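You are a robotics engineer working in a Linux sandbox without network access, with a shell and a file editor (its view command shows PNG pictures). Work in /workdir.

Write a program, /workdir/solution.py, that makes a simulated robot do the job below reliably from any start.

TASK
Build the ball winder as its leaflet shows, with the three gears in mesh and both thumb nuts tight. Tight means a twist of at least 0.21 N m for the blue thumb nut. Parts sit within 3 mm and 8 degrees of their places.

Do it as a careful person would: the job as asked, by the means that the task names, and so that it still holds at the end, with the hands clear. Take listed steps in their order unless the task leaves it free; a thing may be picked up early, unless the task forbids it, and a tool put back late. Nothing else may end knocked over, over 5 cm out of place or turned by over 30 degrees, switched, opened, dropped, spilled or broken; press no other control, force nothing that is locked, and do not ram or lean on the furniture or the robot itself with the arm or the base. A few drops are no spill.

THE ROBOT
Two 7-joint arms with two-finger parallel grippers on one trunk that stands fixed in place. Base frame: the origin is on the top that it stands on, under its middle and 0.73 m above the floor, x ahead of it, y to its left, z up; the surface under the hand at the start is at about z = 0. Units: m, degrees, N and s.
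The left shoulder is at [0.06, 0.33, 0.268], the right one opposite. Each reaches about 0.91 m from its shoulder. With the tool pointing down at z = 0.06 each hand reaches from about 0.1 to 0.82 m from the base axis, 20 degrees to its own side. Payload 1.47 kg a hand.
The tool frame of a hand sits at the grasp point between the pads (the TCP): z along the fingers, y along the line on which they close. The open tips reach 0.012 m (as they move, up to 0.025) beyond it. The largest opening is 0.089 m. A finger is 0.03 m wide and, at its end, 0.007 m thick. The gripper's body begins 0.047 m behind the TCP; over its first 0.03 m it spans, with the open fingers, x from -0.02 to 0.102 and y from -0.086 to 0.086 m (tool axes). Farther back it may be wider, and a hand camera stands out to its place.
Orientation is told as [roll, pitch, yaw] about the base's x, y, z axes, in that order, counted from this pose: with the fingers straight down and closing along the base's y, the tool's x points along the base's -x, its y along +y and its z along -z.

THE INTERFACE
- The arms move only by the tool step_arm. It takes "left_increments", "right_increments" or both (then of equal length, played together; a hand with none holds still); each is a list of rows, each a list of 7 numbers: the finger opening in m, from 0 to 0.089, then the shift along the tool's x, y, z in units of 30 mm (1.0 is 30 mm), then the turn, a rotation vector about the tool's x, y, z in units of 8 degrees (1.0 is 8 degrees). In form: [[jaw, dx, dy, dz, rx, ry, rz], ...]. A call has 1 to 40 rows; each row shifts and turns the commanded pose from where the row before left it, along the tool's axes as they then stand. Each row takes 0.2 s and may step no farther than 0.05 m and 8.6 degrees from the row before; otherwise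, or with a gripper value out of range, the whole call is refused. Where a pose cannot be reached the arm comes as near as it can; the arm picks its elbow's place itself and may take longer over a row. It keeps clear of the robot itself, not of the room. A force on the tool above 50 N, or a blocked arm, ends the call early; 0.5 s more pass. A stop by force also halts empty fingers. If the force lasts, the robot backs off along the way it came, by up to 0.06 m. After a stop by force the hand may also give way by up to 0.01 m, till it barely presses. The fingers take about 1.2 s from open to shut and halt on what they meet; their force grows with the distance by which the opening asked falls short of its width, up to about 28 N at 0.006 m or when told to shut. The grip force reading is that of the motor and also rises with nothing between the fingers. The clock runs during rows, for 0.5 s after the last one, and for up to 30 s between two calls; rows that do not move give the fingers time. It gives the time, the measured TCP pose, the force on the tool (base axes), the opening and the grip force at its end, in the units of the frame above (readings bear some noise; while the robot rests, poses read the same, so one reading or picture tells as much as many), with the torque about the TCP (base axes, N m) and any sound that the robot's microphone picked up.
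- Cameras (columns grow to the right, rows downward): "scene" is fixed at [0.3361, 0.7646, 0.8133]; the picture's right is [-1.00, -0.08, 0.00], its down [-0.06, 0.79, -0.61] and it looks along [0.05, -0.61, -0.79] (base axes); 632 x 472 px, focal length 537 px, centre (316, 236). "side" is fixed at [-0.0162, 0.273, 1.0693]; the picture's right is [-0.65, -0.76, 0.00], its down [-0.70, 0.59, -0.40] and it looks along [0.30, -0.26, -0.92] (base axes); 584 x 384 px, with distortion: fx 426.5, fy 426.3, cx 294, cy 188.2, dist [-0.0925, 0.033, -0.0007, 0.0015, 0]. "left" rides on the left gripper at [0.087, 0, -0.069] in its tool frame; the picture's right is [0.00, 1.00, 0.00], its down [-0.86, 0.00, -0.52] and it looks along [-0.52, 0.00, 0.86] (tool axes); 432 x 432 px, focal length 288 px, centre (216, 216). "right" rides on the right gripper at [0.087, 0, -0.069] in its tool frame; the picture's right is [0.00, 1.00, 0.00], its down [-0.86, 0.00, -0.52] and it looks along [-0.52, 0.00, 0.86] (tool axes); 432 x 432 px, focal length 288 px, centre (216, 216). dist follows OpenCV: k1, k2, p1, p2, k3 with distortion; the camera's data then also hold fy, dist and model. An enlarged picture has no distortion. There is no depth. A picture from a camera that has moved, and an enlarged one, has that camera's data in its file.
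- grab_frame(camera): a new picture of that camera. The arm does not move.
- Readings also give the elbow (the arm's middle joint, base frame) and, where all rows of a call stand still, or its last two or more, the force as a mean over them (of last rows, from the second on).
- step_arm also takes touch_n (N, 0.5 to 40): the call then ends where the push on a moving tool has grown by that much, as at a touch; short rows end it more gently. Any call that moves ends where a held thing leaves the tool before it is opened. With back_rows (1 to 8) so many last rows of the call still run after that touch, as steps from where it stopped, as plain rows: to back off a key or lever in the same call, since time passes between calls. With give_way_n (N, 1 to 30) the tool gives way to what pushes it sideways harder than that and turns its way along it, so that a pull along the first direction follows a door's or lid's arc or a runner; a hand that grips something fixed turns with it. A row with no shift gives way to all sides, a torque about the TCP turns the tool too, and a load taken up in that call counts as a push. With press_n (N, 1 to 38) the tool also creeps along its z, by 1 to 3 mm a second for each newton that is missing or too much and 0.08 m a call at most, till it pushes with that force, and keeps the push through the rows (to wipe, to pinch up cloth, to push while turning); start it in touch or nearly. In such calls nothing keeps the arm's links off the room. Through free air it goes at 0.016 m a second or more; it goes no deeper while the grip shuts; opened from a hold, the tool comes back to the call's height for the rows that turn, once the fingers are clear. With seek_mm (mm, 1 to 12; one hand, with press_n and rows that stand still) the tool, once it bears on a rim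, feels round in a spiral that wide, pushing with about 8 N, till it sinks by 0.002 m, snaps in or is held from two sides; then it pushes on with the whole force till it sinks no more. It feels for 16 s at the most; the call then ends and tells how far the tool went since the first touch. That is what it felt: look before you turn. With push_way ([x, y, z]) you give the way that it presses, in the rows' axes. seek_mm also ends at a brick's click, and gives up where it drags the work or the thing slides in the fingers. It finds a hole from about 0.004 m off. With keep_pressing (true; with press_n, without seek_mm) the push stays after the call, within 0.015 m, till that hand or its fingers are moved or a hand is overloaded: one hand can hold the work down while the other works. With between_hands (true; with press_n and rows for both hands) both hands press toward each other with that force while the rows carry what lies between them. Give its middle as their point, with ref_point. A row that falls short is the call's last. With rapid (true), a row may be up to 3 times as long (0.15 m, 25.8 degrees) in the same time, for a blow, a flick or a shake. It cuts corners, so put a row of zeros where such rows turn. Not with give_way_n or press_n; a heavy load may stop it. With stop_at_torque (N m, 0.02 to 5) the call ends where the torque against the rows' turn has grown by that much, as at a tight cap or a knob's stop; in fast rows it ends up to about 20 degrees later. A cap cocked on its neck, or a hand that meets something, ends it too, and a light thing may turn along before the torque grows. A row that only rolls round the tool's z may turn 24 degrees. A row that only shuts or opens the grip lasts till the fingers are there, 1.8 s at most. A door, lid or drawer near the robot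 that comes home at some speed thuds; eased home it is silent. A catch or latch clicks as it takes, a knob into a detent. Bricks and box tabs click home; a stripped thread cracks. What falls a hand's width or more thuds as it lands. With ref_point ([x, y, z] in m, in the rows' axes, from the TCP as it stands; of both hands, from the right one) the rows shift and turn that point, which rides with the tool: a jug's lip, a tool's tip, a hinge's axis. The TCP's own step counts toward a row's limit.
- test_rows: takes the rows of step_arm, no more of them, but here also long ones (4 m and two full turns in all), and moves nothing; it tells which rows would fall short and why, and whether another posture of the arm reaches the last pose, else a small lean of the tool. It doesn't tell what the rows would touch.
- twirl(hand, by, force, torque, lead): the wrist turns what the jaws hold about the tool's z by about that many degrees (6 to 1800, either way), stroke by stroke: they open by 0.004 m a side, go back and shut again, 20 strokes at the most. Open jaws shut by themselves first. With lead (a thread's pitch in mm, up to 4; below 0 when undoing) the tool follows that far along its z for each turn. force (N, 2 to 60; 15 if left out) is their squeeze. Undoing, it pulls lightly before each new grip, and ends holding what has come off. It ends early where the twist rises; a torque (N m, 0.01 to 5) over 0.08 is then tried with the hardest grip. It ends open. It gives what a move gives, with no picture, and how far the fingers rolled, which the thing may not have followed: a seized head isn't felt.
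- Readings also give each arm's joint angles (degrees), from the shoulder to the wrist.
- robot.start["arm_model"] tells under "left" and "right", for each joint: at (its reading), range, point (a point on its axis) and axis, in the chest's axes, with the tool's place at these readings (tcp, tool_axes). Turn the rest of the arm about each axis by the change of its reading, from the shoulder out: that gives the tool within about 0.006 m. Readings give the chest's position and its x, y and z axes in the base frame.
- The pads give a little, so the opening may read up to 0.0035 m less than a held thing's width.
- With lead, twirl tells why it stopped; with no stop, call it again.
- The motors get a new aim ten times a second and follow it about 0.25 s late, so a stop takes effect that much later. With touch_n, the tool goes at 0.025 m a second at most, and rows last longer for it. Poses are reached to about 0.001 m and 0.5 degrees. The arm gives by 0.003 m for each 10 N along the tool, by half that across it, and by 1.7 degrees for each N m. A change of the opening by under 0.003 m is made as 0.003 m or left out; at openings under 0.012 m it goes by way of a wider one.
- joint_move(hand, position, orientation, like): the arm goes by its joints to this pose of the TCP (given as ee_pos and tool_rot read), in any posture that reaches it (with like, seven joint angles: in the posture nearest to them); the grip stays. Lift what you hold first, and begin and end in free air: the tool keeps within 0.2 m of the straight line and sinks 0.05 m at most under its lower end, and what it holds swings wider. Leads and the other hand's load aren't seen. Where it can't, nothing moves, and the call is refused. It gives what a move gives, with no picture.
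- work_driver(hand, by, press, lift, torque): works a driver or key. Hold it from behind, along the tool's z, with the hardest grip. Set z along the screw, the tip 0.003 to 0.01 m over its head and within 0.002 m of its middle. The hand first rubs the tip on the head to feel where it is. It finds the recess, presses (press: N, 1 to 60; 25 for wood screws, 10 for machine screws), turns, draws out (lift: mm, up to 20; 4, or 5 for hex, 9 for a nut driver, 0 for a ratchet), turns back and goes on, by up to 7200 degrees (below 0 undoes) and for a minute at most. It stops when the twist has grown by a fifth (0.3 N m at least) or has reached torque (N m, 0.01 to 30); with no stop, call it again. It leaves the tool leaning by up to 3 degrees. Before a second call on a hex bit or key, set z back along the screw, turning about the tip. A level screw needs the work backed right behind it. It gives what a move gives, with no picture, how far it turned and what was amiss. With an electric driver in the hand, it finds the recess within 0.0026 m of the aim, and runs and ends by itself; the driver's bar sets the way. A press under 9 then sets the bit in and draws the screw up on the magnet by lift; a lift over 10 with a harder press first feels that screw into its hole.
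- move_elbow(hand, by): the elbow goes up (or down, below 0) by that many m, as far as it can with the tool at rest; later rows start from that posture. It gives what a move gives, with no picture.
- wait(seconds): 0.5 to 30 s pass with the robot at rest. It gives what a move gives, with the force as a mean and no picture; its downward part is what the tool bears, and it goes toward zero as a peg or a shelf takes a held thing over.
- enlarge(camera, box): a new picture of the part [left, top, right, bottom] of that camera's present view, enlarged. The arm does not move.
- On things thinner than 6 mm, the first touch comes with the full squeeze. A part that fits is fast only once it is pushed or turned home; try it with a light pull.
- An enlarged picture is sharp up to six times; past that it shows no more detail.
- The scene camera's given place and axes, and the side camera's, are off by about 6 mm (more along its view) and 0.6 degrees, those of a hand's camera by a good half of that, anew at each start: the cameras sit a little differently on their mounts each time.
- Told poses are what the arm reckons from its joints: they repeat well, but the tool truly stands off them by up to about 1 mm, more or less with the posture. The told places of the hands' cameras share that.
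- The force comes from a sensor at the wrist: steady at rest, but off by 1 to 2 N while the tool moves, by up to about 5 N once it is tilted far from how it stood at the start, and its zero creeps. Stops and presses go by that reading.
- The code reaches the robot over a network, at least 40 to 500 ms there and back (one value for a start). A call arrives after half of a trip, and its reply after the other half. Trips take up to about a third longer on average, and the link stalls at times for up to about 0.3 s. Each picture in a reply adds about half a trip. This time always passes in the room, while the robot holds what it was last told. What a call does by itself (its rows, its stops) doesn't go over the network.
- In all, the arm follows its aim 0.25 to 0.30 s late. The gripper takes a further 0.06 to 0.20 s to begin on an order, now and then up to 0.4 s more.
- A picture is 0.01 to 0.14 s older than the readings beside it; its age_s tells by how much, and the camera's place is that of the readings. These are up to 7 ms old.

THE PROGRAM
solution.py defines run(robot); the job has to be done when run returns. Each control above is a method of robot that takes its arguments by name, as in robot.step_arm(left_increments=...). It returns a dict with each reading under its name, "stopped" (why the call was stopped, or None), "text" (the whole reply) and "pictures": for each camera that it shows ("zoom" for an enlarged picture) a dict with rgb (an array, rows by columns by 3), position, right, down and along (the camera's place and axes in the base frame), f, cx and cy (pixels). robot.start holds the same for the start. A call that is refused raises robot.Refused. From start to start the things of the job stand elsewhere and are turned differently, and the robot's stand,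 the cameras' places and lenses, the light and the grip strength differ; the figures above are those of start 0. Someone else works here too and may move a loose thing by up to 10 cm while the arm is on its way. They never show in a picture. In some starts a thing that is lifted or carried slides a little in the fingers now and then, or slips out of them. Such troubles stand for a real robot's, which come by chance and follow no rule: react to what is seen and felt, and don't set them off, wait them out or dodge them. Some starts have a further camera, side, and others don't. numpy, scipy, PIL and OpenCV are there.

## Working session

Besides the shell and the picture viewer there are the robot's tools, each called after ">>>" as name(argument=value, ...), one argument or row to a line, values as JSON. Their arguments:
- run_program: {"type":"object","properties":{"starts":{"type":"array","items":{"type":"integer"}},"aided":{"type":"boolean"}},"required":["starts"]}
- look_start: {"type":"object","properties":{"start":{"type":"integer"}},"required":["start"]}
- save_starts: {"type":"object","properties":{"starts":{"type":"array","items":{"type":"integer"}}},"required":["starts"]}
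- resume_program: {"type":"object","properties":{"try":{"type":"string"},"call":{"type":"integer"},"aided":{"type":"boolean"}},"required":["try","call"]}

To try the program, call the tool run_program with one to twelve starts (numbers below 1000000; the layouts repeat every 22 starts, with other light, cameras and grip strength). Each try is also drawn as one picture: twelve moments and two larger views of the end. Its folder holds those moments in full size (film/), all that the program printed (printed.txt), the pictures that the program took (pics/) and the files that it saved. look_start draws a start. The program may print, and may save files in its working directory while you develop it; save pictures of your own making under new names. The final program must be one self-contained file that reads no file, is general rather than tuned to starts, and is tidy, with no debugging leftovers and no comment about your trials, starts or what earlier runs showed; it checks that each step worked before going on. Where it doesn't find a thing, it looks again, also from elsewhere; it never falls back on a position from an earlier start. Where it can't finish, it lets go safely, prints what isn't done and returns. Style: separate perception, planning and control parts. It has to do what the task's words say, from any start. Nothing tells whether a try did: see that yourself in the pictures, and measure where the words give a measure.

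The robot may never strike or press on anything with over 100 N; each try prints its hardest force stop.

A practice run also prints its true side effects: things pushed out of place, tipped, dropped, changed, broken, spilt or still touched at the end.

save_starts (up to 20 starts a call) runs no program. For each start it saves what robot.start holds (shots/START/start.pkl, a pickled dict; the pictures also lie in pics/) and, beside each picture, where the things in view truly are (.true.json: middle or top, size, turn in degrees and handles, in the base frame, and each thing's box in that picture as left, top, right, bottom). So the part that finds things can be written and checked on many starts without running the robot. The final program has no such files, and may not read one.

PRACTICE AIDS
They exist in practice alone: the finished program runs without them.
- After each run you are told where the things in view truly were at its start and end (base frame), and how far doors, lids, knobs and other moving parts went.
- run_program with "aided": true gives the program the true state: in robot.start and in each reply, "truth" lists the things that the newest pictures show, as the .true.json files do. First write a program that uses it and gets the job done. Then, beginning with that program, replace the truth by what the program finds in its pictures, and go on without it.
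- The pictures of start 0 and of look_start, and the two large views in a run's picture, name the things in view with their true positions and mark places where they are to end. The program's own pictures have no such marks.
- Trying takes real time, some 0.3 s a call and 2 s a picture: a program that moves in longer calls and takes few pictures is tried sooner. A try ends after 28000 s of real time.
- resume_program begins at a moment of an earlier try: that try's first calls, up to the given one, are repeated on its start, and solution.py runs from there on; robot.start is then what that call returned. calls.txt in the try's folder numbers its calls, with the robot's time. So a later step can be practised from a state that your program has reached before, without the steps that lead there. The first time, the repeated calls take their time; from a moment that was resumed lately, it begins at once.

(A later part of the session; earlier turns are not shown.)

```bash
cd /workdir/dev && cat src/56_grips.py src/58_seats.py src/70_hand.py
```

```text
SAFE_LEVEL = 0.16       # the hands and their loads travel above this
JAW_PLAY = 10 * MM      # how much wider than a part the fingers stand as they come and go
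NEVER = float("inf")


def jaw_cloud(opening):
    return hand_cloud(int(round(opening / MM)))


@functools.cache
def part_points(kind):
    return surface_points(kind.shape.solids, 5 * MM)


def loaded_cloud(kind, in_hand, width):
    return Cloud(np.vstack([jaw_cloud(width).fine, apply(in_hand, part_points(kind))]))


def centred(in_hand):
    """A part's pose in the tool's frame, with its axis put midway between the pads."""
    axis = in_hand[:3, 2]
    return make_pose(in_hand[:3, 3] * [1, 0, 1], swing(axis, axis * [1, 0, 1]) @ in_hand[:3, :3])


@dataclass
class Grip:
    """A way to hold a part: the tool's pose in the part's frame, and the turns about z that suit it."""
    tool: np.ndarray
    width: float
    azimuths: list
    cost: float

    def at(self, azimuth):
        return make_pose(matrix=turn(EZ, azimuth)) @ self.tool


def pad_contact(in_part, hold):
    """The points of the part's axis, within a hold, that lie between the pads; in the tool's frame."""
    axis = apply(inverse(in_part), np.outer(np.arange(hold.bottom, hold.top, 0.5), EZ) * MM)
    depth = tip_reach(hold.width * MM) - axis[:, 2]
    return axis[(np.abs(axis[:, 0]) < 14 * MM) & (depth > 0) & (depth < 39 * MM)]


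@functools.cache
def grips_for(kind):
    """The grips that fit a kind of part, the firmest and most upright first."""
    own, grips = Obstacles(kind.blocks), []
    for hold, pitch in itertools.product(kind.holds, (0, 15, -15, 30, -30, 45, -45, 60, -60)):
        width, matrix = hold.width * MM, tool_down(0, pitch)
        reach = tip_reach(width - 3 * MM)
        corner = np.array([np.sign(-matrix[2, 0]) * 16 * MM, 0, reach])
        crossings = [np.array([0, 0, reach - 8 * MM])] + [corner * [0.55, 0, 1] - 7 * MM * EZ] * (abs(pitch) > 20)
        found = []
        for lowest, crossing in itertools.product(np.arange(hold.bottom + 1.5, hold.top - 4, 5), crossings):
            tool = make_pose([-matrix[0] @ crossing, 0, lowest * MM - matrix[2] @ corner], matrix)
            length = len(pad_contact(tool, hold)) * 0.5
            grip = Grip(tool, width, [], (abs(pitch) / 40) ** 1.5 + 3 * max(0, 1 - length / 18) ** 2)
            if length >= min(6, 0.6 * (hold.top - hold.bottom)):
                for azimuth in hold.azimuths if kind.period else hold.azimuths[:1]:
                    if min(own.clearance(jaw_cloud(width + play), grip.at(azimuth), 3 * MM)
                           for play in (4 * MM, JAW_PLAY)) > 0.9 * MM:
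                        grip.azimuths += [azimuth] if kind.period else hold.azimuths
            found += [grip] * bool(grip.azimuths)
        grips += sorted(found, key=lambda g: g.cost)[:4]
    return sorted(grips, key=lambda g: g.cost)


def between(poses, step=10 * MM):
    """The poses along straight lines through some poses of one orientation."""
    line = [poses[0]]
    for a, b in zip(poses, poses[1:]):
        count = int(distance(a[:3, 3], b[:3, 3]) / step) + 1
        line += [shifted(a, (b - a)[:3, 3] * k / count) for k in range(1, count + 1)]
    return line


def aloft(space, tool, cloud):
    """The pose above this one from which a hand can travel."""
    tool = shifted(tool, max(0, SAFE_LEVEL - apply(tool, cloud.coarse)[:, 2].min()) * EZ)
    for _ in range(8):
        if space.obstacles.clearance(cloud, tool) >= 18 * MM:
            break
        tool = shifted(tool, 15 * MM * EZ)
    return tool


@dataclass
class Visit:
    """How a hand comes down to where it grips or lets go, and how it leaves."""
    posture: np.ndarray     # at the start of the way in
    high: np.ndarray
    near: np.ndarray
    contact: np.ndarray
    part_pose: np.ndarray


class Site:
    """Where a part is taken up or set down; it may have any of several poses there.

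    With the part the hand comes or goes along the lift, and without it along its fingers.
    """

    def __init__(self, space, kind, poses, lift, taking):
        self.space, self.kind, self.poses, self.lift, self.taking = space, kind, poses, lift, taking
        self._costs = {}

    def _cost(self, tool, width):
        key = (width, *np.round(tool[:3, :3].ravel() * 7), *np.round(tool[:3, 3] / (2 * MM)))
        if key not in self._costs:
            self._costs[key] = NEVER
            lean, obstacles = angle_between(tool[:3, 2], -EZ), self.space.obstacles
            if lean < 66 and min(obstacles.clearance(jaw_cloud(opening), tool, 2 * MM)
                                 for opening in (width - MM, width + JAW_PLAY)) > 0.9 * MM:
                gap = obstacles.clearance(jaw_cloud(width + JAW_PLAY), shifted(tool, 9 * MM * EZ), 10 * MM)
                self._costs[key] = (min(self.space.postures(tool, step=5)[1], default=NEVER)
                                    + 3 * (1 - gap / (10 * MM)) ** 2 + (lean / 50) ** 2)
        return self._costs[key]

    def ranked(self, in_part, width):
        costs = [self._cost(pose @ in_part, width) for pose in self.poses]
        return [(costs[i], self.poses[i]) for i in np.argsort(costs) if costs[i] < NEVER]

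    def estimate(self, in_part, width):
        return min((cost for cost, _ in self.ranked(in_part, width)), default=NEVER)

    def visit(self, in_part, width):
        """The easiest clear way in and out, or None."""
        visits = (self._visit(pose, in_part, width) for _, pose in self.ranked(in_part, width)[:6])
        return next(filter(None, visits), None)

    def _visit(self, pose, in_part, width):
        space, contact = self.space, pose @ in_part
        empty, loaded = jaw_cloud(width + JAW_PLAY), loaded_cloud(self.kind, inverse(in_part), width)
        withdrawn, lifted = withdrawal(self.kind, pose, contact, width), shifted(contact, self.lift)
        empty_way = [contact, withdrawn, aloft(space, withdrawn, empty)]
        loaded_way = [contact, lifted, aloft(space, lifted, loaded)]
        own = Obstacles([block.at(pose) for block in self.kind.blocks])
        checks = ((space.obstacles, empty, empty_way), (own, empty, empty_way),
                  (space.obstacles, jaw_cloud(width), loaded_way[:2]), (space.obstacles, loaded, loaded_way[1:]))
        if any(things.clearance(cloud, between(way), 2 * MM) < 0.8 * MM for things, cloud, way in checks):
            return None
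        way_in, way_out = (empty_way, loaded_way) if self.taking else (loaded_way, empty_way)
        for joints in space.postures(contact)[0][:40:4]:
            path = space.follow(joints, between(way_in, 40 * MM)[1:])
            if path is not None and space.follow(joints, between(way_out, 40 * MM)[1:]) is not None:
                return Visit(path[-1], way_in[2], way_in[1], contact, pose)
        return None


def withdrawal(kind, pose, contact, width):
    """The tool drawn back along its fingers till their tips are clear of a part."""
    points = apply(inverse(contact) @ pose, part_points(kind))
    ahead = points[np.abs(points[:, 0]) < 22 * MM, 2].min()
    return contact @ make_pose(-np.clip(tip_reach(width) + 10 * MM - ahead, 20 * MM, 75 * MM) * EZ)


@dataclass
class Seat:
    """Where a part goes: poses that are all as good, and how far above them it meets its pin or hole."""
    poses: list
    entry: float
    axis: np.ndarray
    host: Part = None

    def site(self, space, kind):
        return Site(space, kind, self.poses, self.axis * (self.entry + 12 * MM), False)


@dataclass
class Transfer:
    hand: str
    in_part: np.ndarray
    width: float
    pick: Visit
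    cost: float


def plan_transfer(spaces, part, seat, grips):
    """The hand and grip that best take a part to a seat, or None."""
    best = None
    sites = {hand: (Site(space, part.kind, [part.pose], 30 * MM * EZ, True), seat.site(space, part.kind))
             for hand, space in spaces.items()}
    for grip in grips:
        if best and best.cost < grip.cost + 3:
            break
        options = []
        for (hand, (pick, place)), azimuth in itertools.product(sites.items(), grip.azimuths):
            cost = pick.estimate(grip.at(azimuth), grip.width)
            if cost < NEVER:
                options.append((grip.cost + cost + place.estimate(grip.at(azimuth), grip.width), hand, azimuth))
        for cost, hand, azimuth in sorted(options)[:5]:
            if cost >= (best.cost if best else NEVER):
                break
            pick, place = sites[hand]
            visit = pick.visit(grip.at(azimuth), grip.width)
            if visit and place.visit(grip.at(azimuth), grip.width):
                best = Transfer(hand, grip.at(azimuth), grip.width, visit, cost)
    return best


def camera_over(target, reach, yaw, tilt):
    """The tool's pose with its camera this far from a target, tilted this much from straight down."""
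    matrix = tool_down(yaw, 31.2 - tilt)
    camera = make_pose(matrix=matrix) @ CAMERA_IN_TOOL
    return make_pose(target - reach * camera[:3, 2] - camera[:3, 3], matrix)


def viewpoints(space, joints, cloud, target, size, seen_from=()):
    """Postures at travelling height that show a target well from a new side, the best first."""
    options = []
    for tilt, yaw in itertools.product((15, 32, 48), range(-180, 180, 30)):
        tools = (camera_over(target, reach, yaw, tilt) for reach in np.arange(0.18, 0.5, 0.015))
        tool = next((t for t in tools if apply(t, cloud.coarse)[:, 2].min() > SAFE_LEVEL), None)
        if tool is not None and space.obstacles.clearance(cloud, tool) > 15 * MM:
            postures, costs = space.postures(tool, joints, step=5)
            if len(postures):
                eye = (tool @ CAMERA_IN_TOOL)[:3, 3]
                hidden = max(0, -space.sight_gap(postures[0], eye, target, size)) / (3 * MM)
                alike = sum(max(0, 55 - angle_between(eye - target, other - target)) / 10 for other in seen_from)
                options.append((costs[0] + abs(tilt - 36) / 20 + hidden + alike, postures[0]))
    return [posture for _, posture in sorted(options, key=lambda option: option[0])]


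def on_base(x, y, z, spin=0.0):
    return make_pose(np.array([x, y, z]) * MM, turn(EZ, spin))


def look_alikes(kind, pose):
    """The pose with every turn about its axis that looks the same."""
    return [spun(pose, a) for a in np.arange(0, 359, kind.period or 15)]


def meshing(kind, pose, partner):
    """The pose turned as little as it takes for this gear's gap to face the partner's tooth."""
    toward = heading(pose[:3, 3] - partner.pose[:3, 3])
    phase = (toward - heading(partner.pose[:3, 0])) * partner.kind.teeth / 360
    wanted = toward + 180 - (0.5 - phase) * 360 / kind.teeth
    return spun(pose, wrap(wanted - heading(pose[:3, 0]), 360 / kind.teeth))


@dataclass
class Step:
    """One part of the leaflet: where it sits on the base or, if it has one, on its host."""
    title: str
    kind: Kind
    pose: np.ndarray
    entry: float            # mm above its seat at which it meets its pin or hole
    host: Kind = None
    partner: Kind = None    # the gear that it meshes with

    def seat(self, bench):
        host = self.host and bench.of_kind(self.host, "fitted")[0]
        pose = (host.pose if host else bench.base) @ self.pose
        if self.partner:
            pose = meshing(self.kind, pose, bench.of_kind(self.partner, "fitted")[0])
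        if self.kind is HEAD:
            pose = min((spun(pose, a) for a in SQUARE), key=lambda p: p[:3, 0] @ bench.base[:3, 1])
        return Seat(look_alikes(self.kind, pose), self.entry * MM, pose[:3, 2], host)


STEPS = [
    Step("bush on the spool axle", BUSH, on_base(*SPOOL_AXLE[:2], 0), SPOOL_AXLE[2]),
    Step("bush on the idler axle", BUSH, on_base(*IDLER_AXLE[:2], 0), IDLER_AXLE[2]),
    Step("bush on the crank axle", BUSH, on_base(*CRANK_AXLE[:2], 0), CRANK_AXLE[2]),
    Step("crank gear", CRANK_GEAR, on_base(*CRANK_AXLE[:2], 4, -90), 42.4),
    Step("idler gear", IDLER, on_base(*IDLER_AXLE[:2], 4), 42.4, partner=CRANK_GEAR),
    Step("spool gear", SPOOL_GEAR, on_base(*SPOOL_AXLE[:2], 4), 26, partner=IDLER),
    Step("washer on the idler axle", WASHER, on_base(*IDLER_AXLE[:2], 32), 14.4),
    Step("washer on the crank axle", WASHER, on_base(*CRANK_AXLE[:2], 32), 14.4),
    Step("thumb nut on the idler axle", NUT, on_base(*IDLER_AXLE[:2], 33), 13.4),
    Step("thumb nut on the crank axle", NUT, on_base(*CRANK_AXLE[:2], 33), 13.4),
    Step("crank grip", CRANK_GRIP, PIN_ON_CRANK, 40, host=CRANK_GEAR),
    Step("spool head", HEAD, on_base(0, 0, 12), 15.7, host=SPOOL_GEAR),
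    Step("spool disc", DISC, PIN_ON_HEAD, 57.7, host=HEAD),
    Step("winding spool", SPOOL, PIN_ON_HEAD @ on_base(0, 0, 19.6), 38.1, host=HEAD),
    Step("inner tension post", POST, on_base(*POST_HOLES[1], -15), 15),
    Step("outer tension post", POST, on_base(*POST_HOLES[0], -15), 15),
    Step("yarn guide", GUIDE, on_base(*GUIDE_HOLE, -15, 90), 15),
]


# =============================================================================
# CONTROL
# =============================================================================

OPEN, SHUT = 0.089, 0.0
ROW_SECONDS = 0.2
FIXTURES = [(Shape([lathe((0, 66), (14, 66), count=16), lathe((0, 52), (270, 52), count=16)], spacing=0.05),
             make_pose([0.06, side * 0.33, 0])) for side in (1, -1)]
FIXTURES.append((Shape([box(*CENTRE_POLE)], spacing=0.2), np.eye(4)))


class Trouble(Exception):
    """A step did not go as planned."""


class Refusal(Trouble):
    """The robot would not carry out a call."""


class Dropped(Trouble):
    """A part left the fingers."""

    def __init__(self, part, place):
        super().__init__(f"the {part.kind.name} slipped from the fingers")
        self.part, self.place = part, place


@dataclass
class Load:
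    """A part between the fingers, with its pose in the tool's frame."""
    part: Part
    in_hand: np.ndarray
    width: float


class Rig:
    """The robot with its latest readings, and the bench that it works at."""

    def __init__(self, robot):
        self.robot, self.readings = robot, dict(robot.start)
        self.bench = Bench()
        trace('start', {}, robot.start); CALLS[0] = 0  #DBG
        self.hands = {name: Hand(self, name) for name in HANDS}

    def call(self, control, **arguments):
        try:
            reply = getattr(self.robot, control)(**arguments)
        except self.robot.Refused as refusal:
            trace('refused', arguments, dict(text=str(refusal))); CALLS[0] -= 1; note('REFUSED', control, refusal)  #DBG
            raise Refusal(f"{control} refused: {refusal}") from refusal
        if "left_ee_pos" in reply:
            self.readings = reply
        trace(control, arguments, reply)  #DBG
        return reply


class Hand:
    """One arm with its gripper and camera."""

    def __init__(self, rig, name):
        self.rig, self.name, self.bench = rig, name, rig.bench
        start = rig.robot.start
        self.arm = Arm(start["arm_model"][name], np.array(start["chest position"]))
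        self.side = np.sign(self.arm.shoulder[1])
        self.optics = Optics()
        self.jaw, self.load = OPEN, None
        self.aim, self.steady = self.tool, True     # the commanded pose, and whether the arm has come to rest

    def reading(self, key):
        return np.array(self.rig.readings[f"{self.name}_{key}"], float)

    @property
    def other(self):
        return next(hand for hand in self.rig.hands.values() if hand is not self)

    @property
    def tool(self):
        matrix = Rotation.from_euler("xyz", self.reading("tool_rot"), degrees=True).as_matrix()
        return make_pose(self.reading("ee_pos"), matrix @ TOOL_DOWN)

    @property
    def joints(self):
        return self.reading("joint angles")

    @property
    def opening(self):
        return float(self.reading("opening"))

    @property
    def force(self):
        return self.reading("contact_force")

    @property
    def cloud(self):
        load = self.load
        return loaded_cloud(load.part.kind, load.in_hand, load.width) if load else jaw_cloud(self.opening)

    def parking(self):
        """The posture in which this arm waits, out of the other's way."""
        tool = make_pose([0.3, 0.38 * self.side, 0.38], tool_down(0, 10))
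        return self.airspace().postures(tool)[0][0]

    def space(self, *without):
        """Where this hand may work once the other arm is parked."""
        return Space(self.arm, self.bench.blocks(*without), self.other.arm, self.other.parking)

    def airspace(self):
        """Where this hand may travel: above all that could stand on the bench."""
        level = SAFE_LEVEL - (25 if self.bench.parts else 8) * MM
        blanket = slab((-1000, 1000), (-1000, 1000), (-200, level / MM))
        return Space(self.arm, self.bench.blocks() + [blanket], self.other.arm, self.other.joints)

    # ---- moves

    def move(self, control, aim, **arguments):
        """Call a control that moves this hand toward an aim.  Returns why it was stopped, if it was."""
        stopped = self.rig.call(control, **arguments)["stopped"]
        self.steady = False
        self.aim = self.tool if stopped or aim is None else aim
        if self.load and self.jaw == SHUT and self.opening < self.load.width - 6 * MM:
            part, self.load = self.load.part, None
            raise Dropped(part, apply(self.tool, [0, 0, 0.02]))
        return stopped

    def step(self, poses, **options):
        """One row of step_arm to each of the poses."""
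        rows = []
        for before, after in zip([self.aim, *poses], poses):
            change = inverse(before) @ after
            rows.append([float(v) for v in (self.jaw, *change[:3, 3] / 0.03, *np.degrees(rotvec(change[:3, :3])) / 8)])
        return self.move("step_arm", poses[-1], **{f"{self.name}_increments": rows}, **options)

    def line_to(self, goal, speed, turn_speed=30.0):
        """A pose for each row of a straight move, at these speeds per second."""
        shift, spin = (goal - self.aim)[:3, 3], rotvec(goal[:3, :3] @ self.aim[:3, :3].T)
        seconds = max(np.linalg.norm(shift) / speed, np.degrees(np.linalg.norm(spin)) / turn_speed)
        count = int(np.clip(np.ceil(seconds / ROW_SECONDS), 1, 40))
        return [make_pose(self.aim[:3, 3] + share * shift, rotation(share * spin) @ self.aim[:3, :3])
                for share in np.arange(1, count + 1) / count]

    def miss(self, goal):
        """How far the tool is from a pose, counting a turn by what it does 3 cm away."""
        change = inverse(self.tool) @ goal
        return float(np.linalg.norm(change[:3, 3]) + 0.03 * np.linalg.norm(rotvec(change[:3, :3])))

    def glide(self, goal, speed=0.1, within=1.8 * MM):
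        """Go straight to a pose through free air."""
        for _ in range(2):
            stopped = self.step(self.line_to(goal, speed))
            if stopped:
                raise Trouble(f"the {self.name} hand was stopped: {stopped}")
            if self.miss(goal) > within:
                self.come_to_rest()
            if self.miss(goal) <= within:
                return
            note('MISS', mm((self.tool - goal)[:3, 3]))  #DBG
            self.aim = self.tool
        if self.miss(goal) > within + 2 * MM:
            raise Trouble(f"the {self.name} hand falls short of its goal")

    def feel(self, direction, steps, touch):
        """Go along a direction, a row for each step, till the push grows by touch newtons."""
        return self.step([shifted(self.aim, way * unit(direction)) for way in np.cumsum(steps)], touch_n=touch)

    def set_jaw(self, opening):
        self.jaw = min(opening, OPEN)
        self.step([self.aim])

    def hop(self, joints):
        tool = self.arm.tools(joints)[0]
        angles = Rotation.from_matrix(tool[:3, :3] @ TOOL_DOWN).as_euler("xyz", degrees=True)
        return self.move("joint_move", tool, hand=self.name, position=tool[:3, 3].tolist(),
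                         orientation=angles.tolist(), like=joints.tolist())

    def sweep(self, goal, most=60.0):
        """Go to a posture along a straight line of the joints, in hops of so many degrees at most."""
        start = self.joints
        count = int(np.abs(goal - start).max() / most) + 1
        for share in np.arange(1, count + 1) / count:
            try:
                stopped = self.hop(start + share * (goal - start))
            except Refusal:
                if most < 20:
                    raise
                return self.sweep(goal, most / 2)
            if stopped:
                raise Trouble(f"the {self.name} arm was stopped: {stopped}")
            if np.abs(self.joints - start - share * (goal - start)).max() > 10: note('POSTURE', np.round(start + share * (goal - start)), np.round(self.joints))  #DBG

    def rise(self):
        """Go straight up to travelling height."""
        high = aloft(self.space(), self.aim, self.cloud)
        if self.miss(high) > 5 * MM:
            self.glide(high, within=10 * MM)

    def travel(self, posture):
        if np.abs(posture - self.joints).max() > 1:
            path = self.airspace().route(self.joints, posture, self.cloud)
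            if path is None:
                raise Trouble(f"no way for the {self.name} arm")
            for waypoint in path:
                self.sweep(waypoint)

    def park(self):
        if np.abs(self.parking - self.joints).max() > 8:
            self.travel(self.parking)

    # ---- pictures

    def screens(self):
        """The robot's own pieces that may stand before this hand's camera."""
        screens = [(finger_shape(int(self.opening / MM)), self.tool)] + FIXTURES
        for hand, links in ((self, BALL_LINKS < 5), (self.other, BALL_LINKS < 7)):
            screens += [(ball_shape(int(radius / MM)), make_pose(centre))
                        for centre, radius in zip(hand.arm.balls(hand.joints)[0, links], BALL_RADII[links])]
        return screens

    def come_to_rest(self):
        if not self.steady:
            self.rig.call("wait", seconds=0.6)
            self.steady = True

    def picture(self):
        self.come_to_rest()
        reply = self.rig.call("grab_frame", camera=self.name)
        return View(reply["pictures"][self.name], self.optics, self.screens())

    def close_up(self, points, margin=8 * MM):
        """An enlarged picture that takes in these points and a margin round them."""
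        self.come_to_rest()
        local = apply(inverse(self.tool @ CAMERA_IN_TOOL @ self.optics.mount_error), points)
        pixels = 216 + 288 * local[:, :2] / np.maximum(local[:, 2:], 0.01)
        low, high = np.clip(pixels.min(0), 0, 432), np.clip(pixels.max(0), 0, 432)
        side = int(max((high - low).max() + 2 * 288 * margin / max(local[:, 2].mean(), 0.01), 72))
        if side > 380:
            return self.picture()
        left, top = (int(v) for v in np.clip((low + high - side) / 2, 0, 432 - side))
        reply = self.rig.call("enlarge", camera=self.name, box=[left, top, left + side, top + side])
        return View(reply["pictures"]["zoom"], self.optics, self.screens())
```

```bash
cd /workdir/dev && cat src/72_look.py src/74_handle.py src/80_job.py; cat rp.py; cat t21.py
```

```text
BASE_VIEWS = ((0.27, 0, 0), (0.26, -60, 35), (0.26, 60, 35), (0.27, 0, 50))     # reach, yaw, tilt
SURVEY_VIEWS = ([(-0.055, y, 0) for y in (0.09, 0.27, 0.44)]                    # x and y from the base, tilt
                + [(0.155, y, 18) for y in (0.44, 0.27, 0.09)])


def try_travel(hand, postures):
    """Go to the first of some postures that can be reached.  Returns whether one could."""
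    for posture in postures:
        try:
            hand.travel(posture)
            return True
        except Trouble as trouble:
            note('try_travel', trouble)  #DBG
            if hand.load:
                raise
    return False


def look_from(hand, tool):
    space = hand.airspace()
    return (space.obstacles.clearance(hand.cloud, tool) > 2 * MM
            and try_travel(hand, space.postures(tool, hand.joints)[0][:20:8]))


def find_bearings(hand):
    """Find the base, and calibrate the hand's camera on it.  Returns the pictures taken."""
    optics = hand.optics
    for x, y in ((0.36, 0.1), (0.33, -0.05), (0.4, 0.3), (0.45, 0.0)):
        if not look_from(hand, camera_over([x, y * hand.side, 0], 0.45, 0, 0)):
            continue
        views = [hand.picture()]
        optics.base = find_base(views[0])
        if optics.base is None:
            continue
        if hand.bench.base is None:
            hand.bench.base = optics.base
        features = apply(optics.base, np.array([(*POST_HOLES[0], 0), (*GUIDE_HOLE, 0), IDLER_AXLE, SPOOL_AXLE]) * MM)
        for reach, yaw, tilt in BASE_VIEWS:
            if look_from(hand, camera_over(apply(optics.base, [0.005, -0.01, 0.011]), reach, yaw * hand.side, tilt)):
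                views += [hand.picture(), hand.close_up(features, 20 * MM)]
        if len(views) >= 7 and calibrate(optics, views):
            note('calibrated', hand.name, fmt(optics.base), fmt(optics.mount_error))  #DBG
            return [view.renewed() for view in views if view.f == views[0].f]
    raise Trouble(f"the {hand.name} camera does not find the base")


def survey(hand, shift=(0.0, 0.0)):
    """Pictures of this hand's half of the bench."""
    views = []
    for x, y, tilt in SURVEY_VIEWS:
        target = hand.optics.base[:3, 3] * [1, 1, 0] + [x + shift[0], (y + shift[1]) * hand.side, 0]
        if look_from(hand, camera_over(target, 0.33, 0, tilt)):
            views.append(hand.picture())
    return views


def look_around(hand, target, size, count, views=(), without=(), close=True):
    """Add pictures of a place from new sides."""
    views = list(views)
    for _ in range(count):
        postures = viewpoints(hand.space(*without), hand.joints, hand.cloud, target, size, [v.eye for v in views])
        if try_travel(hand, postures[:3]):
            views.append(hand.close_up(target[None], size + 8 * MM) if close else hand.picture())
    return views


def outline_of(part):
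    return apply(part.pose, part.kind.shape.corners)


def stood_flat(hand, kind, pose):
    """The pose made exactly upright on the ground, or None if it does not stand so."""
    ground = ground_level(hand.bench.base, pose[:3, 3]) + hand.optics.base[2, 3] - BOARD_LEVEL
    level = min((ground + perch * MM for perch in kind.perches), key=lambda z: abs(z - pose[2, 3]))
    if angle_between(pose[:3, 2], EZ) > 3 or abs(level - pose[2, 3]) > 2 * MM:
        return None
    upright = turned(pose, swing(pose[:3, 2], EZ), apply(pose, kind.shape.middle))
    return shifted(upright, (level - upright[2, 3]) * EZ)


def remeasure(hand, part, views):
    """Fit a loose part anew, as the last of the views shows it.  Returns whether it is where it was thought."""
    kind, screens = part.kind, hand.bench.screens(part)
    flat = stood_flat(hand, kind, part.pose) is not None
    found = settle(kind, part.pose, views, screens, spread(3, 0.5, 3, 6) if flat else spread(2, 1.5, 3, 4))
    note('remeasure', kind.name, len(views), 'score %.2f support %.2f' % (found.score, found.support), fmt(part.pose), '->', fmt(found.pose))  #DBG
    if found.score < FAIR_SCORE or found.support < 0.5:
        show(views[-1], [(kind.shape, found.pose)], 'unsure ' + kind.name, screens)  #DBG
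        return False
    upright = stood_flat(hand, kind, found.pose)
    doubt = spread(1, 0.01, 0.01, 2) if upright is not None else spread(0.5, 0.5, 0.7, 1)
    part.pose = settle(kind, found.pose if upright is None else upright, views[-1:], screens, doubt, 1).pose
    note('   final', fmt(part.pose))  #DBG
    show(views[-1], [part.piece], 'loose ' + kind.name, screens)  #DBG
    return True


def study(hand, part, views):
    """Measure a loose part from several sides.  Returns whether it was seen."""
    kind, screens = part.kind, hand.bench.screens(part)
    views = look_around(hand, part.middle, kind.shape.reach, 3 - len(views), views, [part])
    found = settle(kind, part.pose, views, screens, spread(4, 4, 8, 10))
    if found.score < 0.6 and len(views) > 1:
        found = max(found, locate(kind, part.middle, 12 * MM, views, screens), key=lambda s: s.score)
    note('study', kind.name, len(views), 'score %.2f support %.2f' % (found.score, found.support), fmt(part.pose), '->', fmt(found.pose))  #DBG
    for i, v in enumerate(views): show(v, [(kind.shape, found.pose)], 'study%d %s' % (i, kind.name), screens)  #DBG
    if found.score > FAIR_SCORE and found.support > 0.45:
        part.pose, part.views = found.pose, views
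        return True
    return False


def measure_load(hand):
    """Find how the part now sits in the fingers.  Returns how far it has slid since it was gripped."""
    load, kind = hand.load, hand.load.part.kind
    tool = hand.tool
    view = hand.close_up(apply(tool @ load.in_hand, kind.shape.corners), 6 * MM)
    pads = tool @ make_pose([0, 0, tip_reach(load.width) - 8 * MM])
    doubt = np.array([0.5 * MM, 0.5 * MM, 2 * MM, *np.radians([0.7, 3, 1.5 if kind.period else 0.3])])
    fit = Fit(kind.shape, tool @ load.in_hand, [view], doubt, frame=pads, wobble=0).refine(2, 1.5, 1, 0.7, 0.5, 0.5)
    note('in hand', kind.name, 'support %.2f' % fit.support, mm(fit.values[:3]), np.round(np.degrees(fit.values[3:6]), 2), 'sd', mm(fit.errors[:3]), np.round(np.degrees(fit.errors[3:6]), 2))  #DBG
    show(view, [(kind.shape, fit.pose)], 'held ' + kind.name)  #DBG
    if fit.support > 0.4:
        load.in_hand = inverse(tool) @ fit.pose


def sight_seat(hand, seat):
    """How a seat seems shifted from where the hand now stands."""
    bench, load = hand.bench, hand.load
    view = hand.picture()
    screens = [(load.part.kind.shape, hand.tool @ load.in_hand)]
    screens += [part.piece for part in bench.parts if part.state == "loose"]
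    riders = [part.piece for part in bench.parts if part.state == "fitted"]
    fit = Fit(BASE_SHAPE, bench.base, [view], spread(1, 0.7, 0.01, 0.1), screens, riders=riders, wobble=0,
              frame=seat.poses[0] @ make_pose(matrix=seat.poses[0][:3, :3].T))
    fit.refine(2, 1.5, 1, 0.7, 0.5)
    note('sight', 'support %.2f' % fit.support, mm(fit.values[:3]), 'sd', mm(fit.errors[:3]))  #DBG
    show(view, [(s, fit.motion @ p) for s, p in fit.pieces], 'sight', screens + fit.pieces)  #DBG
    return fit.motion if fit.support > 0.3 else np.eye(4)


def check_seated(hand, part):
    """Look at a part that has been set in, and note how it is turned.  Returns whether it sits right."""
    kind, screens = part.kind, hand.bench.screens(part)
    view = hand.close_up(outline_of(part))
    found = settle(kind, part.pose, [view], screens, spread(1, 1, 1.5, 5), 1.5)
    note('seated', kind.name, 'score %.2f support %.2f' % (found.score, found.support), fmt(inverse(part.pose) @ found.pose))  #DBG
    show(view, [(kind.shape, found.pose)], 'seated ' + kind.name, screens)  #DBG
    off = inverse(part.pose) @ found.pose
    if found.support < 0.35 or np.linalg.norm(off[:3, 3]) > 2.5 * MM or angle_between(off[:3, 2], EZ) > 5:
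        return False
    part.pose = spun(part.pose, heading(off[:3, 0]) * bool(kind.period))
    return True


def paces(*stretches):
    """Row lengths for stretches of (length, longest row), at most 40 in all."""
    steps = []
    for length, pace in stretches:
        if length > 0.05 * MM:
            count = int(np.ceil(length / pace))
            steps += [length / count] * count
    return steps[:40]


def take(hand, part, transfer):
    """From the high pose of a transfer: close in on a part, grip it and lift it."""
    bench, kind, visit = hand.bench, part.kind, transfer.pick
    hand.glide(visit.near)
    remeasure(hand, part, part.views + [hand.close_up(outline_of(part))])
    contact = part.pose @ transfer.in_part
    hand.glide(contact @ inverse(visit.contact) @ visit.near)
    way = (contact - hand.aim)[:3, 3]
    length = np.linalg.norm(way)
    hand.feel(way, paces((length, 4 * MM)), 6)
    if hand.miss(contact) > 2.5 * MM:
        hand.glide(visit.near)
        raise Trouble(f"the fingers met something at the {kind.name}")
    hand.set_jaw(SHUT)
    in_hand = inverse(hand.tool) @ part.pose
    note('gripped', kind.name, 'opening %.1f of %.1f' % (hand.opening / MM, transfer.width / MM), fmt(in_hand))  #DBG
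    if not -4.5 * MM < hand.opening - transfer.width < 2 * MM:
        hand.set_jaw(transfer.width + JAW_PLAY)
        hand.glide(visit.near)
        raise Trouble(f"the fingers did not close on the {kind.name}")
    if len(kind.perches) > 1 or kind.perches[0]:
        bench.perches.append(slab((-9, 9), (-9, 9), (-8, 0)).at(part.pose))
    part.state, hand.load = "held", Load(part, in_hand, transfer.width)
    hand.glide(shifted(hand.aim, 30 * MM * EZ), 0.06)
    measure_load(hand)
    hand.rise()


def height_over(hand, pose, axis):
    return float(((hand.tool @ hand.load.in_hand)[:3, 3] - pose[:3, 3]) @ axis)


def bring_over(hand, seat):
    """Carry the load to just above its seat and line it up.  Returns the pose that it is to have."""
    load, kind = hand.load, hand.load.part.kind
    visit = seat.site(hand.space(), kind).visit(inverse(centred(load.in_hand)), load.width)
    if visit is None:
        raise Trouble(f"no way to set the {kind.name} in as it is held")
    hand.travel(visit.posture)
    hand.glide(visit.near)
    measure_load(hand)
    goal = sight_seat(hand, seat) @ visit.part_pose
    if not kind.period:
        held = hand.tool @ load.in_hand
        goal = make_pose(goal[:3, 3], swing(held[:3, 2], goal[:3, 2]) @ held[:3, :3])
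    return goal


def slide_on(hand, goal, seat, stop_short=0.0):
    """Set the load on its pin or into its hole and slide it home.  Returns the height left."""
    axis = seat.axis
    hand.glide(shifted(goal, (seat.entry + 3 * MM) * axis) @ inverse(hand.load.in_hand), 0.04)
    note('lined up', fmt(inverse(goal) @ hand.tool @ hand.load.in_hand), 'F', hand.force)  #DBG
    rest = hand.force
    shaft = max(0, seat.entry - 7 * MM)
    hand.feel(-axis, paces((min(6 * MM, seat.entry), 1 * MM), (shaft, 3 * MM), (6 * MM - stop_short, 1 * MM)), 6)
    note('slid', fmt(inverse(goal) @ hand.tool @ hand.load.in_hand), 'dF', hand.force - rest, hand.rig.readings['stopped'])  #DBG
    return height_over(hand, goal, axis)


def let_go(hand, pose):
    """Open the fingers, with the part at this pose, and draw them back and up."""
    load, tool = hand.load, hand.aim
    hand.set_jaw(load.width + JAW_PLAY)
    hand.load, load.part.pose = None, pose
    hand.glide(withdrawal(load.part.kind, pose, tool, load.width), 0.06)


def screw_down(hand, goal, seat):
    for _ in range(3):
        hand.jaw = hand.load.width + 8 * MM
        stopped = hand.move("twirl", None, hand=hand.name, by=1800, lead=1.25, torque=0.3)
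        note('twirl', fmt(inverse(goal) @ hand.tool @ hand.load.in_hand), stopped)  #DBG
        if stopped:
            break


# =============================================================================
# JOB
# =============================================================================

class Job:
    def __init__(self, robot):
        self.rig = Rig(robot)
        self.bench, self.hands = self.rig.bench, self.rig.hands

    def get_ready(self):
        for hand in self.hands.values():
            hand.park()
        views = []
        for hand in self.hands.values():
            views += find_bearings(hand) + survey(hand)
            hand.park()
        self.bench.base = hand.optics.base
        self.bench.take_stock(views)
        for kind, s, al in LOG: note('stock', kind.name, '%.2f' % s.score, fmt(s.pose), al)  #DBG

    def plan(self, part, seat):
        spaces = {name: hand.space(part) for name, hand in self.hands.items()}
        grips = grips_for(part.kind)
        if part.kind is NUT:
            grips = [g for g in grips if g.tool[2, 2] < -0.999]
        return plan_transfer(spaces, part, seat, grips)

    def fetch(self, step):
        seat = step.seat(self.bench)
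        plans = [(self.plan(part, seat), part) for part in self.bench.of_kind(step.kind, "loose")]
        transfer, part = min(plans, key=lambda plan: plan[0].cost if plan[0] else NEVER)
        for _ in range(3):
            if transfer is None:
                raise Trouble(f"no way to take the {step.kind.name}")
            hand = self.hands[transfer.hand]
            note('plan', step.title, hand.name, 'cost %.1f' % transfer.cost, fmt(transfer.in_part))  #DBG
            hand.other.park()
            hand.travel(transfer.pick.posture)
            hand.set_jaw(transfer.width + JAW_PLAY)
            views = [hand.close_up(outline_of(part))]
            if remeasure(hand, part, part.views + views) and (part.views or part.tilt < 0.1):
                part.views += views
                take(hand, part, transfer)
                return hand, part
            if not study(hand, part, views):
                raise Trouble(f"the {step.kind.name} is not where it was")
            transfer = self.plan(part, seat)

    def carry_out(self, step):
        note('=====', step.title)  #DBG
        hand, part = self.fetch(step)
        seat = step.seat(self.bench)
        goal = bring_over(hand, seat)
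        left = slide_on(hand, goal, seat, 2 * MM * (step.kind is WASHER))
        if step.kind is NUT:
            screw_down(hand, goal, seat)
        elif left > 1.5 * MM:
            raise Trouble(f"the {step.kind.name} stopped {left / MM:.1f} mm short")
        nominal = min(seat.poses, key=lambda pose: np.linalg.norm(pose - goal))
        let_go(hand, nominal)
        part.state = "fitted"
        hand.rise()
        check_seated(hand, part)


def run(robot):
    job = Job(robot)
    job.get_ready()
    for step in STEPS:
        try:
            job.carry_out(step)
        except Trouble as trouble:
            print(f"Not done: {step.title}: {trouble}")
            return
import pickle,glob,cv2
def replies(run):
    out=[]
    with open(glob.glob(f'/workdir/runs/*{run}/replies.pkl')[-1],'rb') as f:
        while True:
            try: out.append(pickle.load(f))
            except EOFError: break
    return out
def calls(run): return [r for r in replies(run) if r[0]!='refused']
def side(run,names,cols=None,sz=None):
    import numpy as np
    d=glob.glob(f'/workdir/runs/*{run}')[-1]
    ims=[cv2.imread(f) for n in names for f in sorted(glob.glob(f'{d}/{n}*.jpg'))]
    if sz: ims=[cv2.resize(i,(sz,sz),interpolation=cv2.INTER_AREA) for i in ims]
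    cols=cols or len(ims)
    while len(ims)%cols: ims.append(ims[0]*0)
    cv2.imwrite('/workdir/v/a.png',np.vstack([np.hstack(ims[i:i+cols]) for i in range(0,len(ims),cols)]))
from load import *; load(globals()); exec(open('dbg.py').read())
np.set_printoptions(precision=2,suppress=True,linewidth=170)
S=start(0); arms={h:Arm(S['arm_model'][h],np.array(S['chest position'])) for h in HANDS}
KN={k.name:k for k in KINDS}
def bench(n):
    base,parts=pickle.load(open(f'bench{n}.pkl','rb'))
    b=Bench();b.base=base;b.parts=[Part(KN[k],p) for k,p in parts];return b
OTHER={'left':'right','right':'left'}
def parkq(h):
    sg=1 if h=='left' else -1
    q0=np.array(S[OTHER[h]+'_joint angles'])
    return Space(arms[h],[slab((-1000,1000),(-1000,1000),(-200,200))],arms[OTHER[h]],q0).postures(make_pose([0.3,sg*0.38,0.38],tool_down(0,10)))[0][0]
PARK={h:parkq(h) for h in HANDS}
def pitch_of(in_part): return angle_between(in_part[:3,2],-EZ)
if __name__=='__main__':
  t=time.time()
  for k in KINDS:
    g=grips_for(k)
    if len(sys.argv)==1: print(k.name,len(g),[(int(pitch_of(x.tool)),round(x.tool[2,3]*1000),len(x.azimuths),round(x.cost,1)) for x in g[:9]])
  print('grips %.1f'%(time.time()-t),PARK)
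  for n in [int(a) for a in sys.argv[1:]] or [109]:
    b=bench(n);print('==',n)
    for st in STEPS:
        seat=st.seat(b);t=time.time();res=[]
        for part in b.of_kind(st.kind,'loose'):
            spaces={h:Space(arms[h],b.blocks(part),arms[OTHER[h]],PARK[OTHER[h]]) for h in HANDS}
            tr=plan_transfer(spaces,part,seat,grips_for(st.kind))
            res.append((tr.cost if tr else NEVER,tr,part))
        c,tr,part=min(res,key=lambda r:r[0])
        if len(sys.argv)<=2 or not tr or c>7 or pitch_of(tr.in_part)>20:
          print('%-28s'%st.title,fmt(part.pose),'|',('%s cost %.1f pitch %.0f lean %.0f'%(tr.hand,c,pitch_of(tr.in_part),angle_between(tr.pick.contact[:3,2],-EZ)) if tr else 'NONE'),'%.1fs'%(time.time()-t))
        part.pose=seat.poses[0];part.state='fitted'
```

View /workdir/start0/pics/000_scene.png

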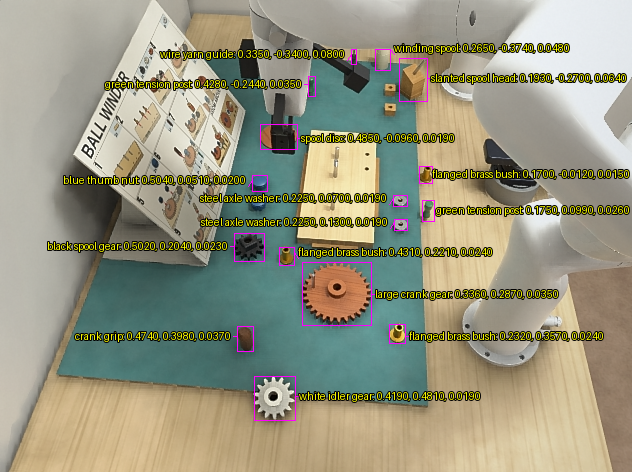

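```bash
cd /workdir; ls; ls v runs | head -120; cat dev/x_m.py; cat dev/t24.py; cat dev/load.py; sed -n 1,80p dev/dbg.py
```

```text
dev
pics
runs
shots
solution.py
start0
v
runs:
003_start0
004_start0
005_start0
006_start0
007_start0
008_start0
009_start109
009_start120
009_start131
010_start112
010_start113
010_start115
010_start119
010_start121
010_start123
010_start126
010_start129
010_start130
011_start0
011_start1
011_start3
012_start0
012_start1
013_start1
014_start0
014_start3
014_start4
015_start3
016_start3
017_start0
018_start1

v:
a.png
b.png
inv109.png
inv112.png
inv113.png
inv115.png
inv119.png
inv120.png
inv121.png
inv123.png
inv126.png
inv129.png
inv130.png
inv131.png
leaf.png
scene_0.png
scene_12.png
scene_18.png
scene_6.png
import re
def run(robot):
    rig=Rig(robot); h=rig.hands['left']
    for a in rig.hands.values(): a.park()
    col=Obstacles([drum(66,0,14,60,330),drum(52,0,320,60,330)]); pole=Obstacles([slab(*CENTRE_POLE)])
    def probe(name,obs,c,d,yaw,z,pitch=0):
        d=np.array(d,float)
        T0=make_pose(np.array([*c,z])+d*0.26,tool_down(yaw,pitch))
        if not look_from(h,shifted(T0,(0.25-z)*EZ)): note(name,yaw,z,'no start');return
        poses=[shifted(T0,-d*0.006*k) for k in range(39)]
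        rows=[]
        for a,b in zip([h.aim,*poses],poses):
            ch=inverse(a)@b; rows.append([float(v) for v in (0.03,*ch[:3,3]/0.03,*np.degrees(rotvec(ch[:3,:3]))/8)])
        t=robot.test_rows(left_increments=rows)['text']
        m=re.search(r'\(row (\d+): ([^;]*);',t)
        if not m: note(name,yaw,z,t[:100]);return
        k=int(m.group(1))-1
        note(name,d[:2],'yaw',yaw,'z',z,'first bad row',k,mm(poses[k][:3,3]),m.group(2),'my gap at last good %.0f'%(obs.clearance(hand_cloud(30),poses[max(k-1,0)],0.3)*1000))
    for d in ((1,0,0),(0.707,-0.707,0),(0.707,0.707,0)):
      for yaw in (0,90,180):
        for z in (0.03,0.2):
            probe('column',col,(0.06,0.33),d,yaw+heading(d),z)
    for yaw in (0,90,180):
        for z in (0.03,0.2):
            probe('pole',pole,(0.06,0.0),(1,0,0),yaw,z)
            probe('pole',pole,(0.06,0.0),(0.8,0.6,0),yaw+37,z)
            probe('othercol',Obstacles([drum(66,0,14,60,-330),drum(52,0,320,60,-330)]),(0.06,-0.33),(0.707,0.707,0),yaw+45,z) if 0 else None
from t21 import *
np.set_printoptions(precision=0,suppress=True,linewidth=170)
sp=Space(arms['left'],[slab((-1000,1000),(-1000,1000),(-200,0))],arms['right'],PARK['right'])
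print(arms['left'].limits)
for p,yaw in (((260,330,30),0),((230,330,200),0),((230,330,30),90),((212,330,200),90),((230,330,30),180),((176,330,200),180),((184.4,205.6,30),135),((232,356,215),0)):
    T=make_pose(np.array(p)*MM,tool_down(yaw));Q=arms['left'].postures(T,2)
    g=sp.link_gaps(Q); P,c=sp.postures(T)
    print(p,yaw,'max gap %.0f'%(g.max()*1000),'hand %.0f'%(sp.obstacles.clearance(hand_cloud(30),T,0.1)*1000),P[:1],c[:1].round(1).tolist(),sp.link_gaps(P[:1])*1000 if len(P) else '')
import glob,pickle,sys,os,json,time
def load(g,upto=None):
    for f in sorted(glob.glob('/workdir/dev/src/*.py')):
        if upto and os.path.basename(f)[:2]>upto: break
        exec(compile(open(f).read(),f,'exec'),g)
def draw(view,items,up=2,occ=(),label=None):
    im=cv2.resize(view.rgb[...,::-1],None,fx=up,fy=up,interpolation=cv2.INTER_CUBIC).copy()
    for shape,pose in items:
        e=expected_edges(view,shape,pose,screens_before(view,shape,pose,occ))
        for p,o in zip(e.pixels,e.outline):
            cv2.circle(im,tuple((((p+0.5)*up-0.5)*16).round().astype(int).tolist()),14,(255,0,255) if o else (255,80,0),-1,cv2.LINE_AA,4)
    if label: cv2.putText(im,label,(3,14),0,0.45,(0,255,255),1)
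    return im
def montage(ims,cols,name='/workdir/v/a.png',sz=None):
    ims=[cv2.resize(i,(sz,sz),interpolation=cv2.INTER_AREA) if sz else i for i in ims]
    while len(ims)%cols: ims.append(np.zeros_like(ims[0]))
    cv2.imwrite(name,np.vstack([np.hstack(ims[i:i+cols]) for i in range(0,len(ims),cols)]))
def fmt(pose):
    z=pose[:3,2]
    return '(%.2f %.2f %.2f) tilt %.2f@%.0f yaw %.2f'%(*(pose[:3,3]*1000),angle_between(z,EZ),heading(z),heading(pose[:3,0]))
def ortho(view,z,xr=(-0.25,0.85),yr=(-0.95,0.8),res=0.002,grid=0.1):
    X,Y=np.meshgrid(np.arange(xr[1],xr[0],-res),np.arange(yr[1],yr[0],-res),indexing='ij')
    px=view.project(np.stack([X,Y,np.full_like(X,z)],-1))
    im=sample(view.rgb,px)[...,::-1].copy(); im[~view.inside(px)]=0
    if grid:
        for x in np.arange(np.ceil(xr[0]/grid)*grid,xr[1],grid):
            v=int(round((xr[1]-x)/res)); cv2.line(im,(0,v),(9999,v),(255,100,0),1); cv2.putText(im,'%.2f'%x,(2,v-2),0,0.35,(0,255,255),1)
        for y in np.arange(np.ceil(yr[0]/grid)*grid,yr[1],grid):
            u=int(round((yr[1]-y)/res)); cv2.line(im,(u,0),(u,9999),(255,100,0),1); cv2.putText(im,'%.2f'%y,(u+2,10),0,0.35,(0,255,255),1)
    return im
def start(n): return pickle.load(open(f'/workdir/shots/{n}/start.pkl','rb'))
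def dataset(n):
    f=glob.glob(f'/workdir/runs/0*_start{n}/data.pkl')[0]
    log,truth,am,chest=pickle.load(open(f,'rb'))
    out=[]
    for name,h,pic,tool,q,op,oq,tr in log:
        pic=dict(pic,rgb=cv2.imdecode(pic['png'],1))
        out.append(dict(name=name,hand=h,pic=pic,tool=tool,q=q,op=op,oq=oq,truth=tr))
    return out,truth,am,chest
SETS=[109,120,131,119,123,130,112,121,129,113,115,126]
TK={'flanged brass bush':BUSH,'large crank gear':CRANK_GEAR,'white idler gear':IDLER,'black spool gear':SPOOL_GEAR,'steel axle washer':WASHER,'blue thumb nut':NUT,'crank grip':CRANK_GRIP,'slanted spool head':HEAD,'spool disc':DISC,'winding spool':SPOOL,'wire yarn guide':GUIDE,'green tension post':POST}
def scr(l): return [(finger_shape(int(round(l['op']/MM))),l['tool'])]
def tpose(t):
    k=TK[t['name']];P=make_pose([t['centre'][0],t['centre'][1],t['foot_top_z'][0]+0.0003],turn(EZ,t['yaw']+(360/28 if k is IDLER else 0)))
    return P@make_pose([-0.0039,0,0]) if k is HEAD else P
```

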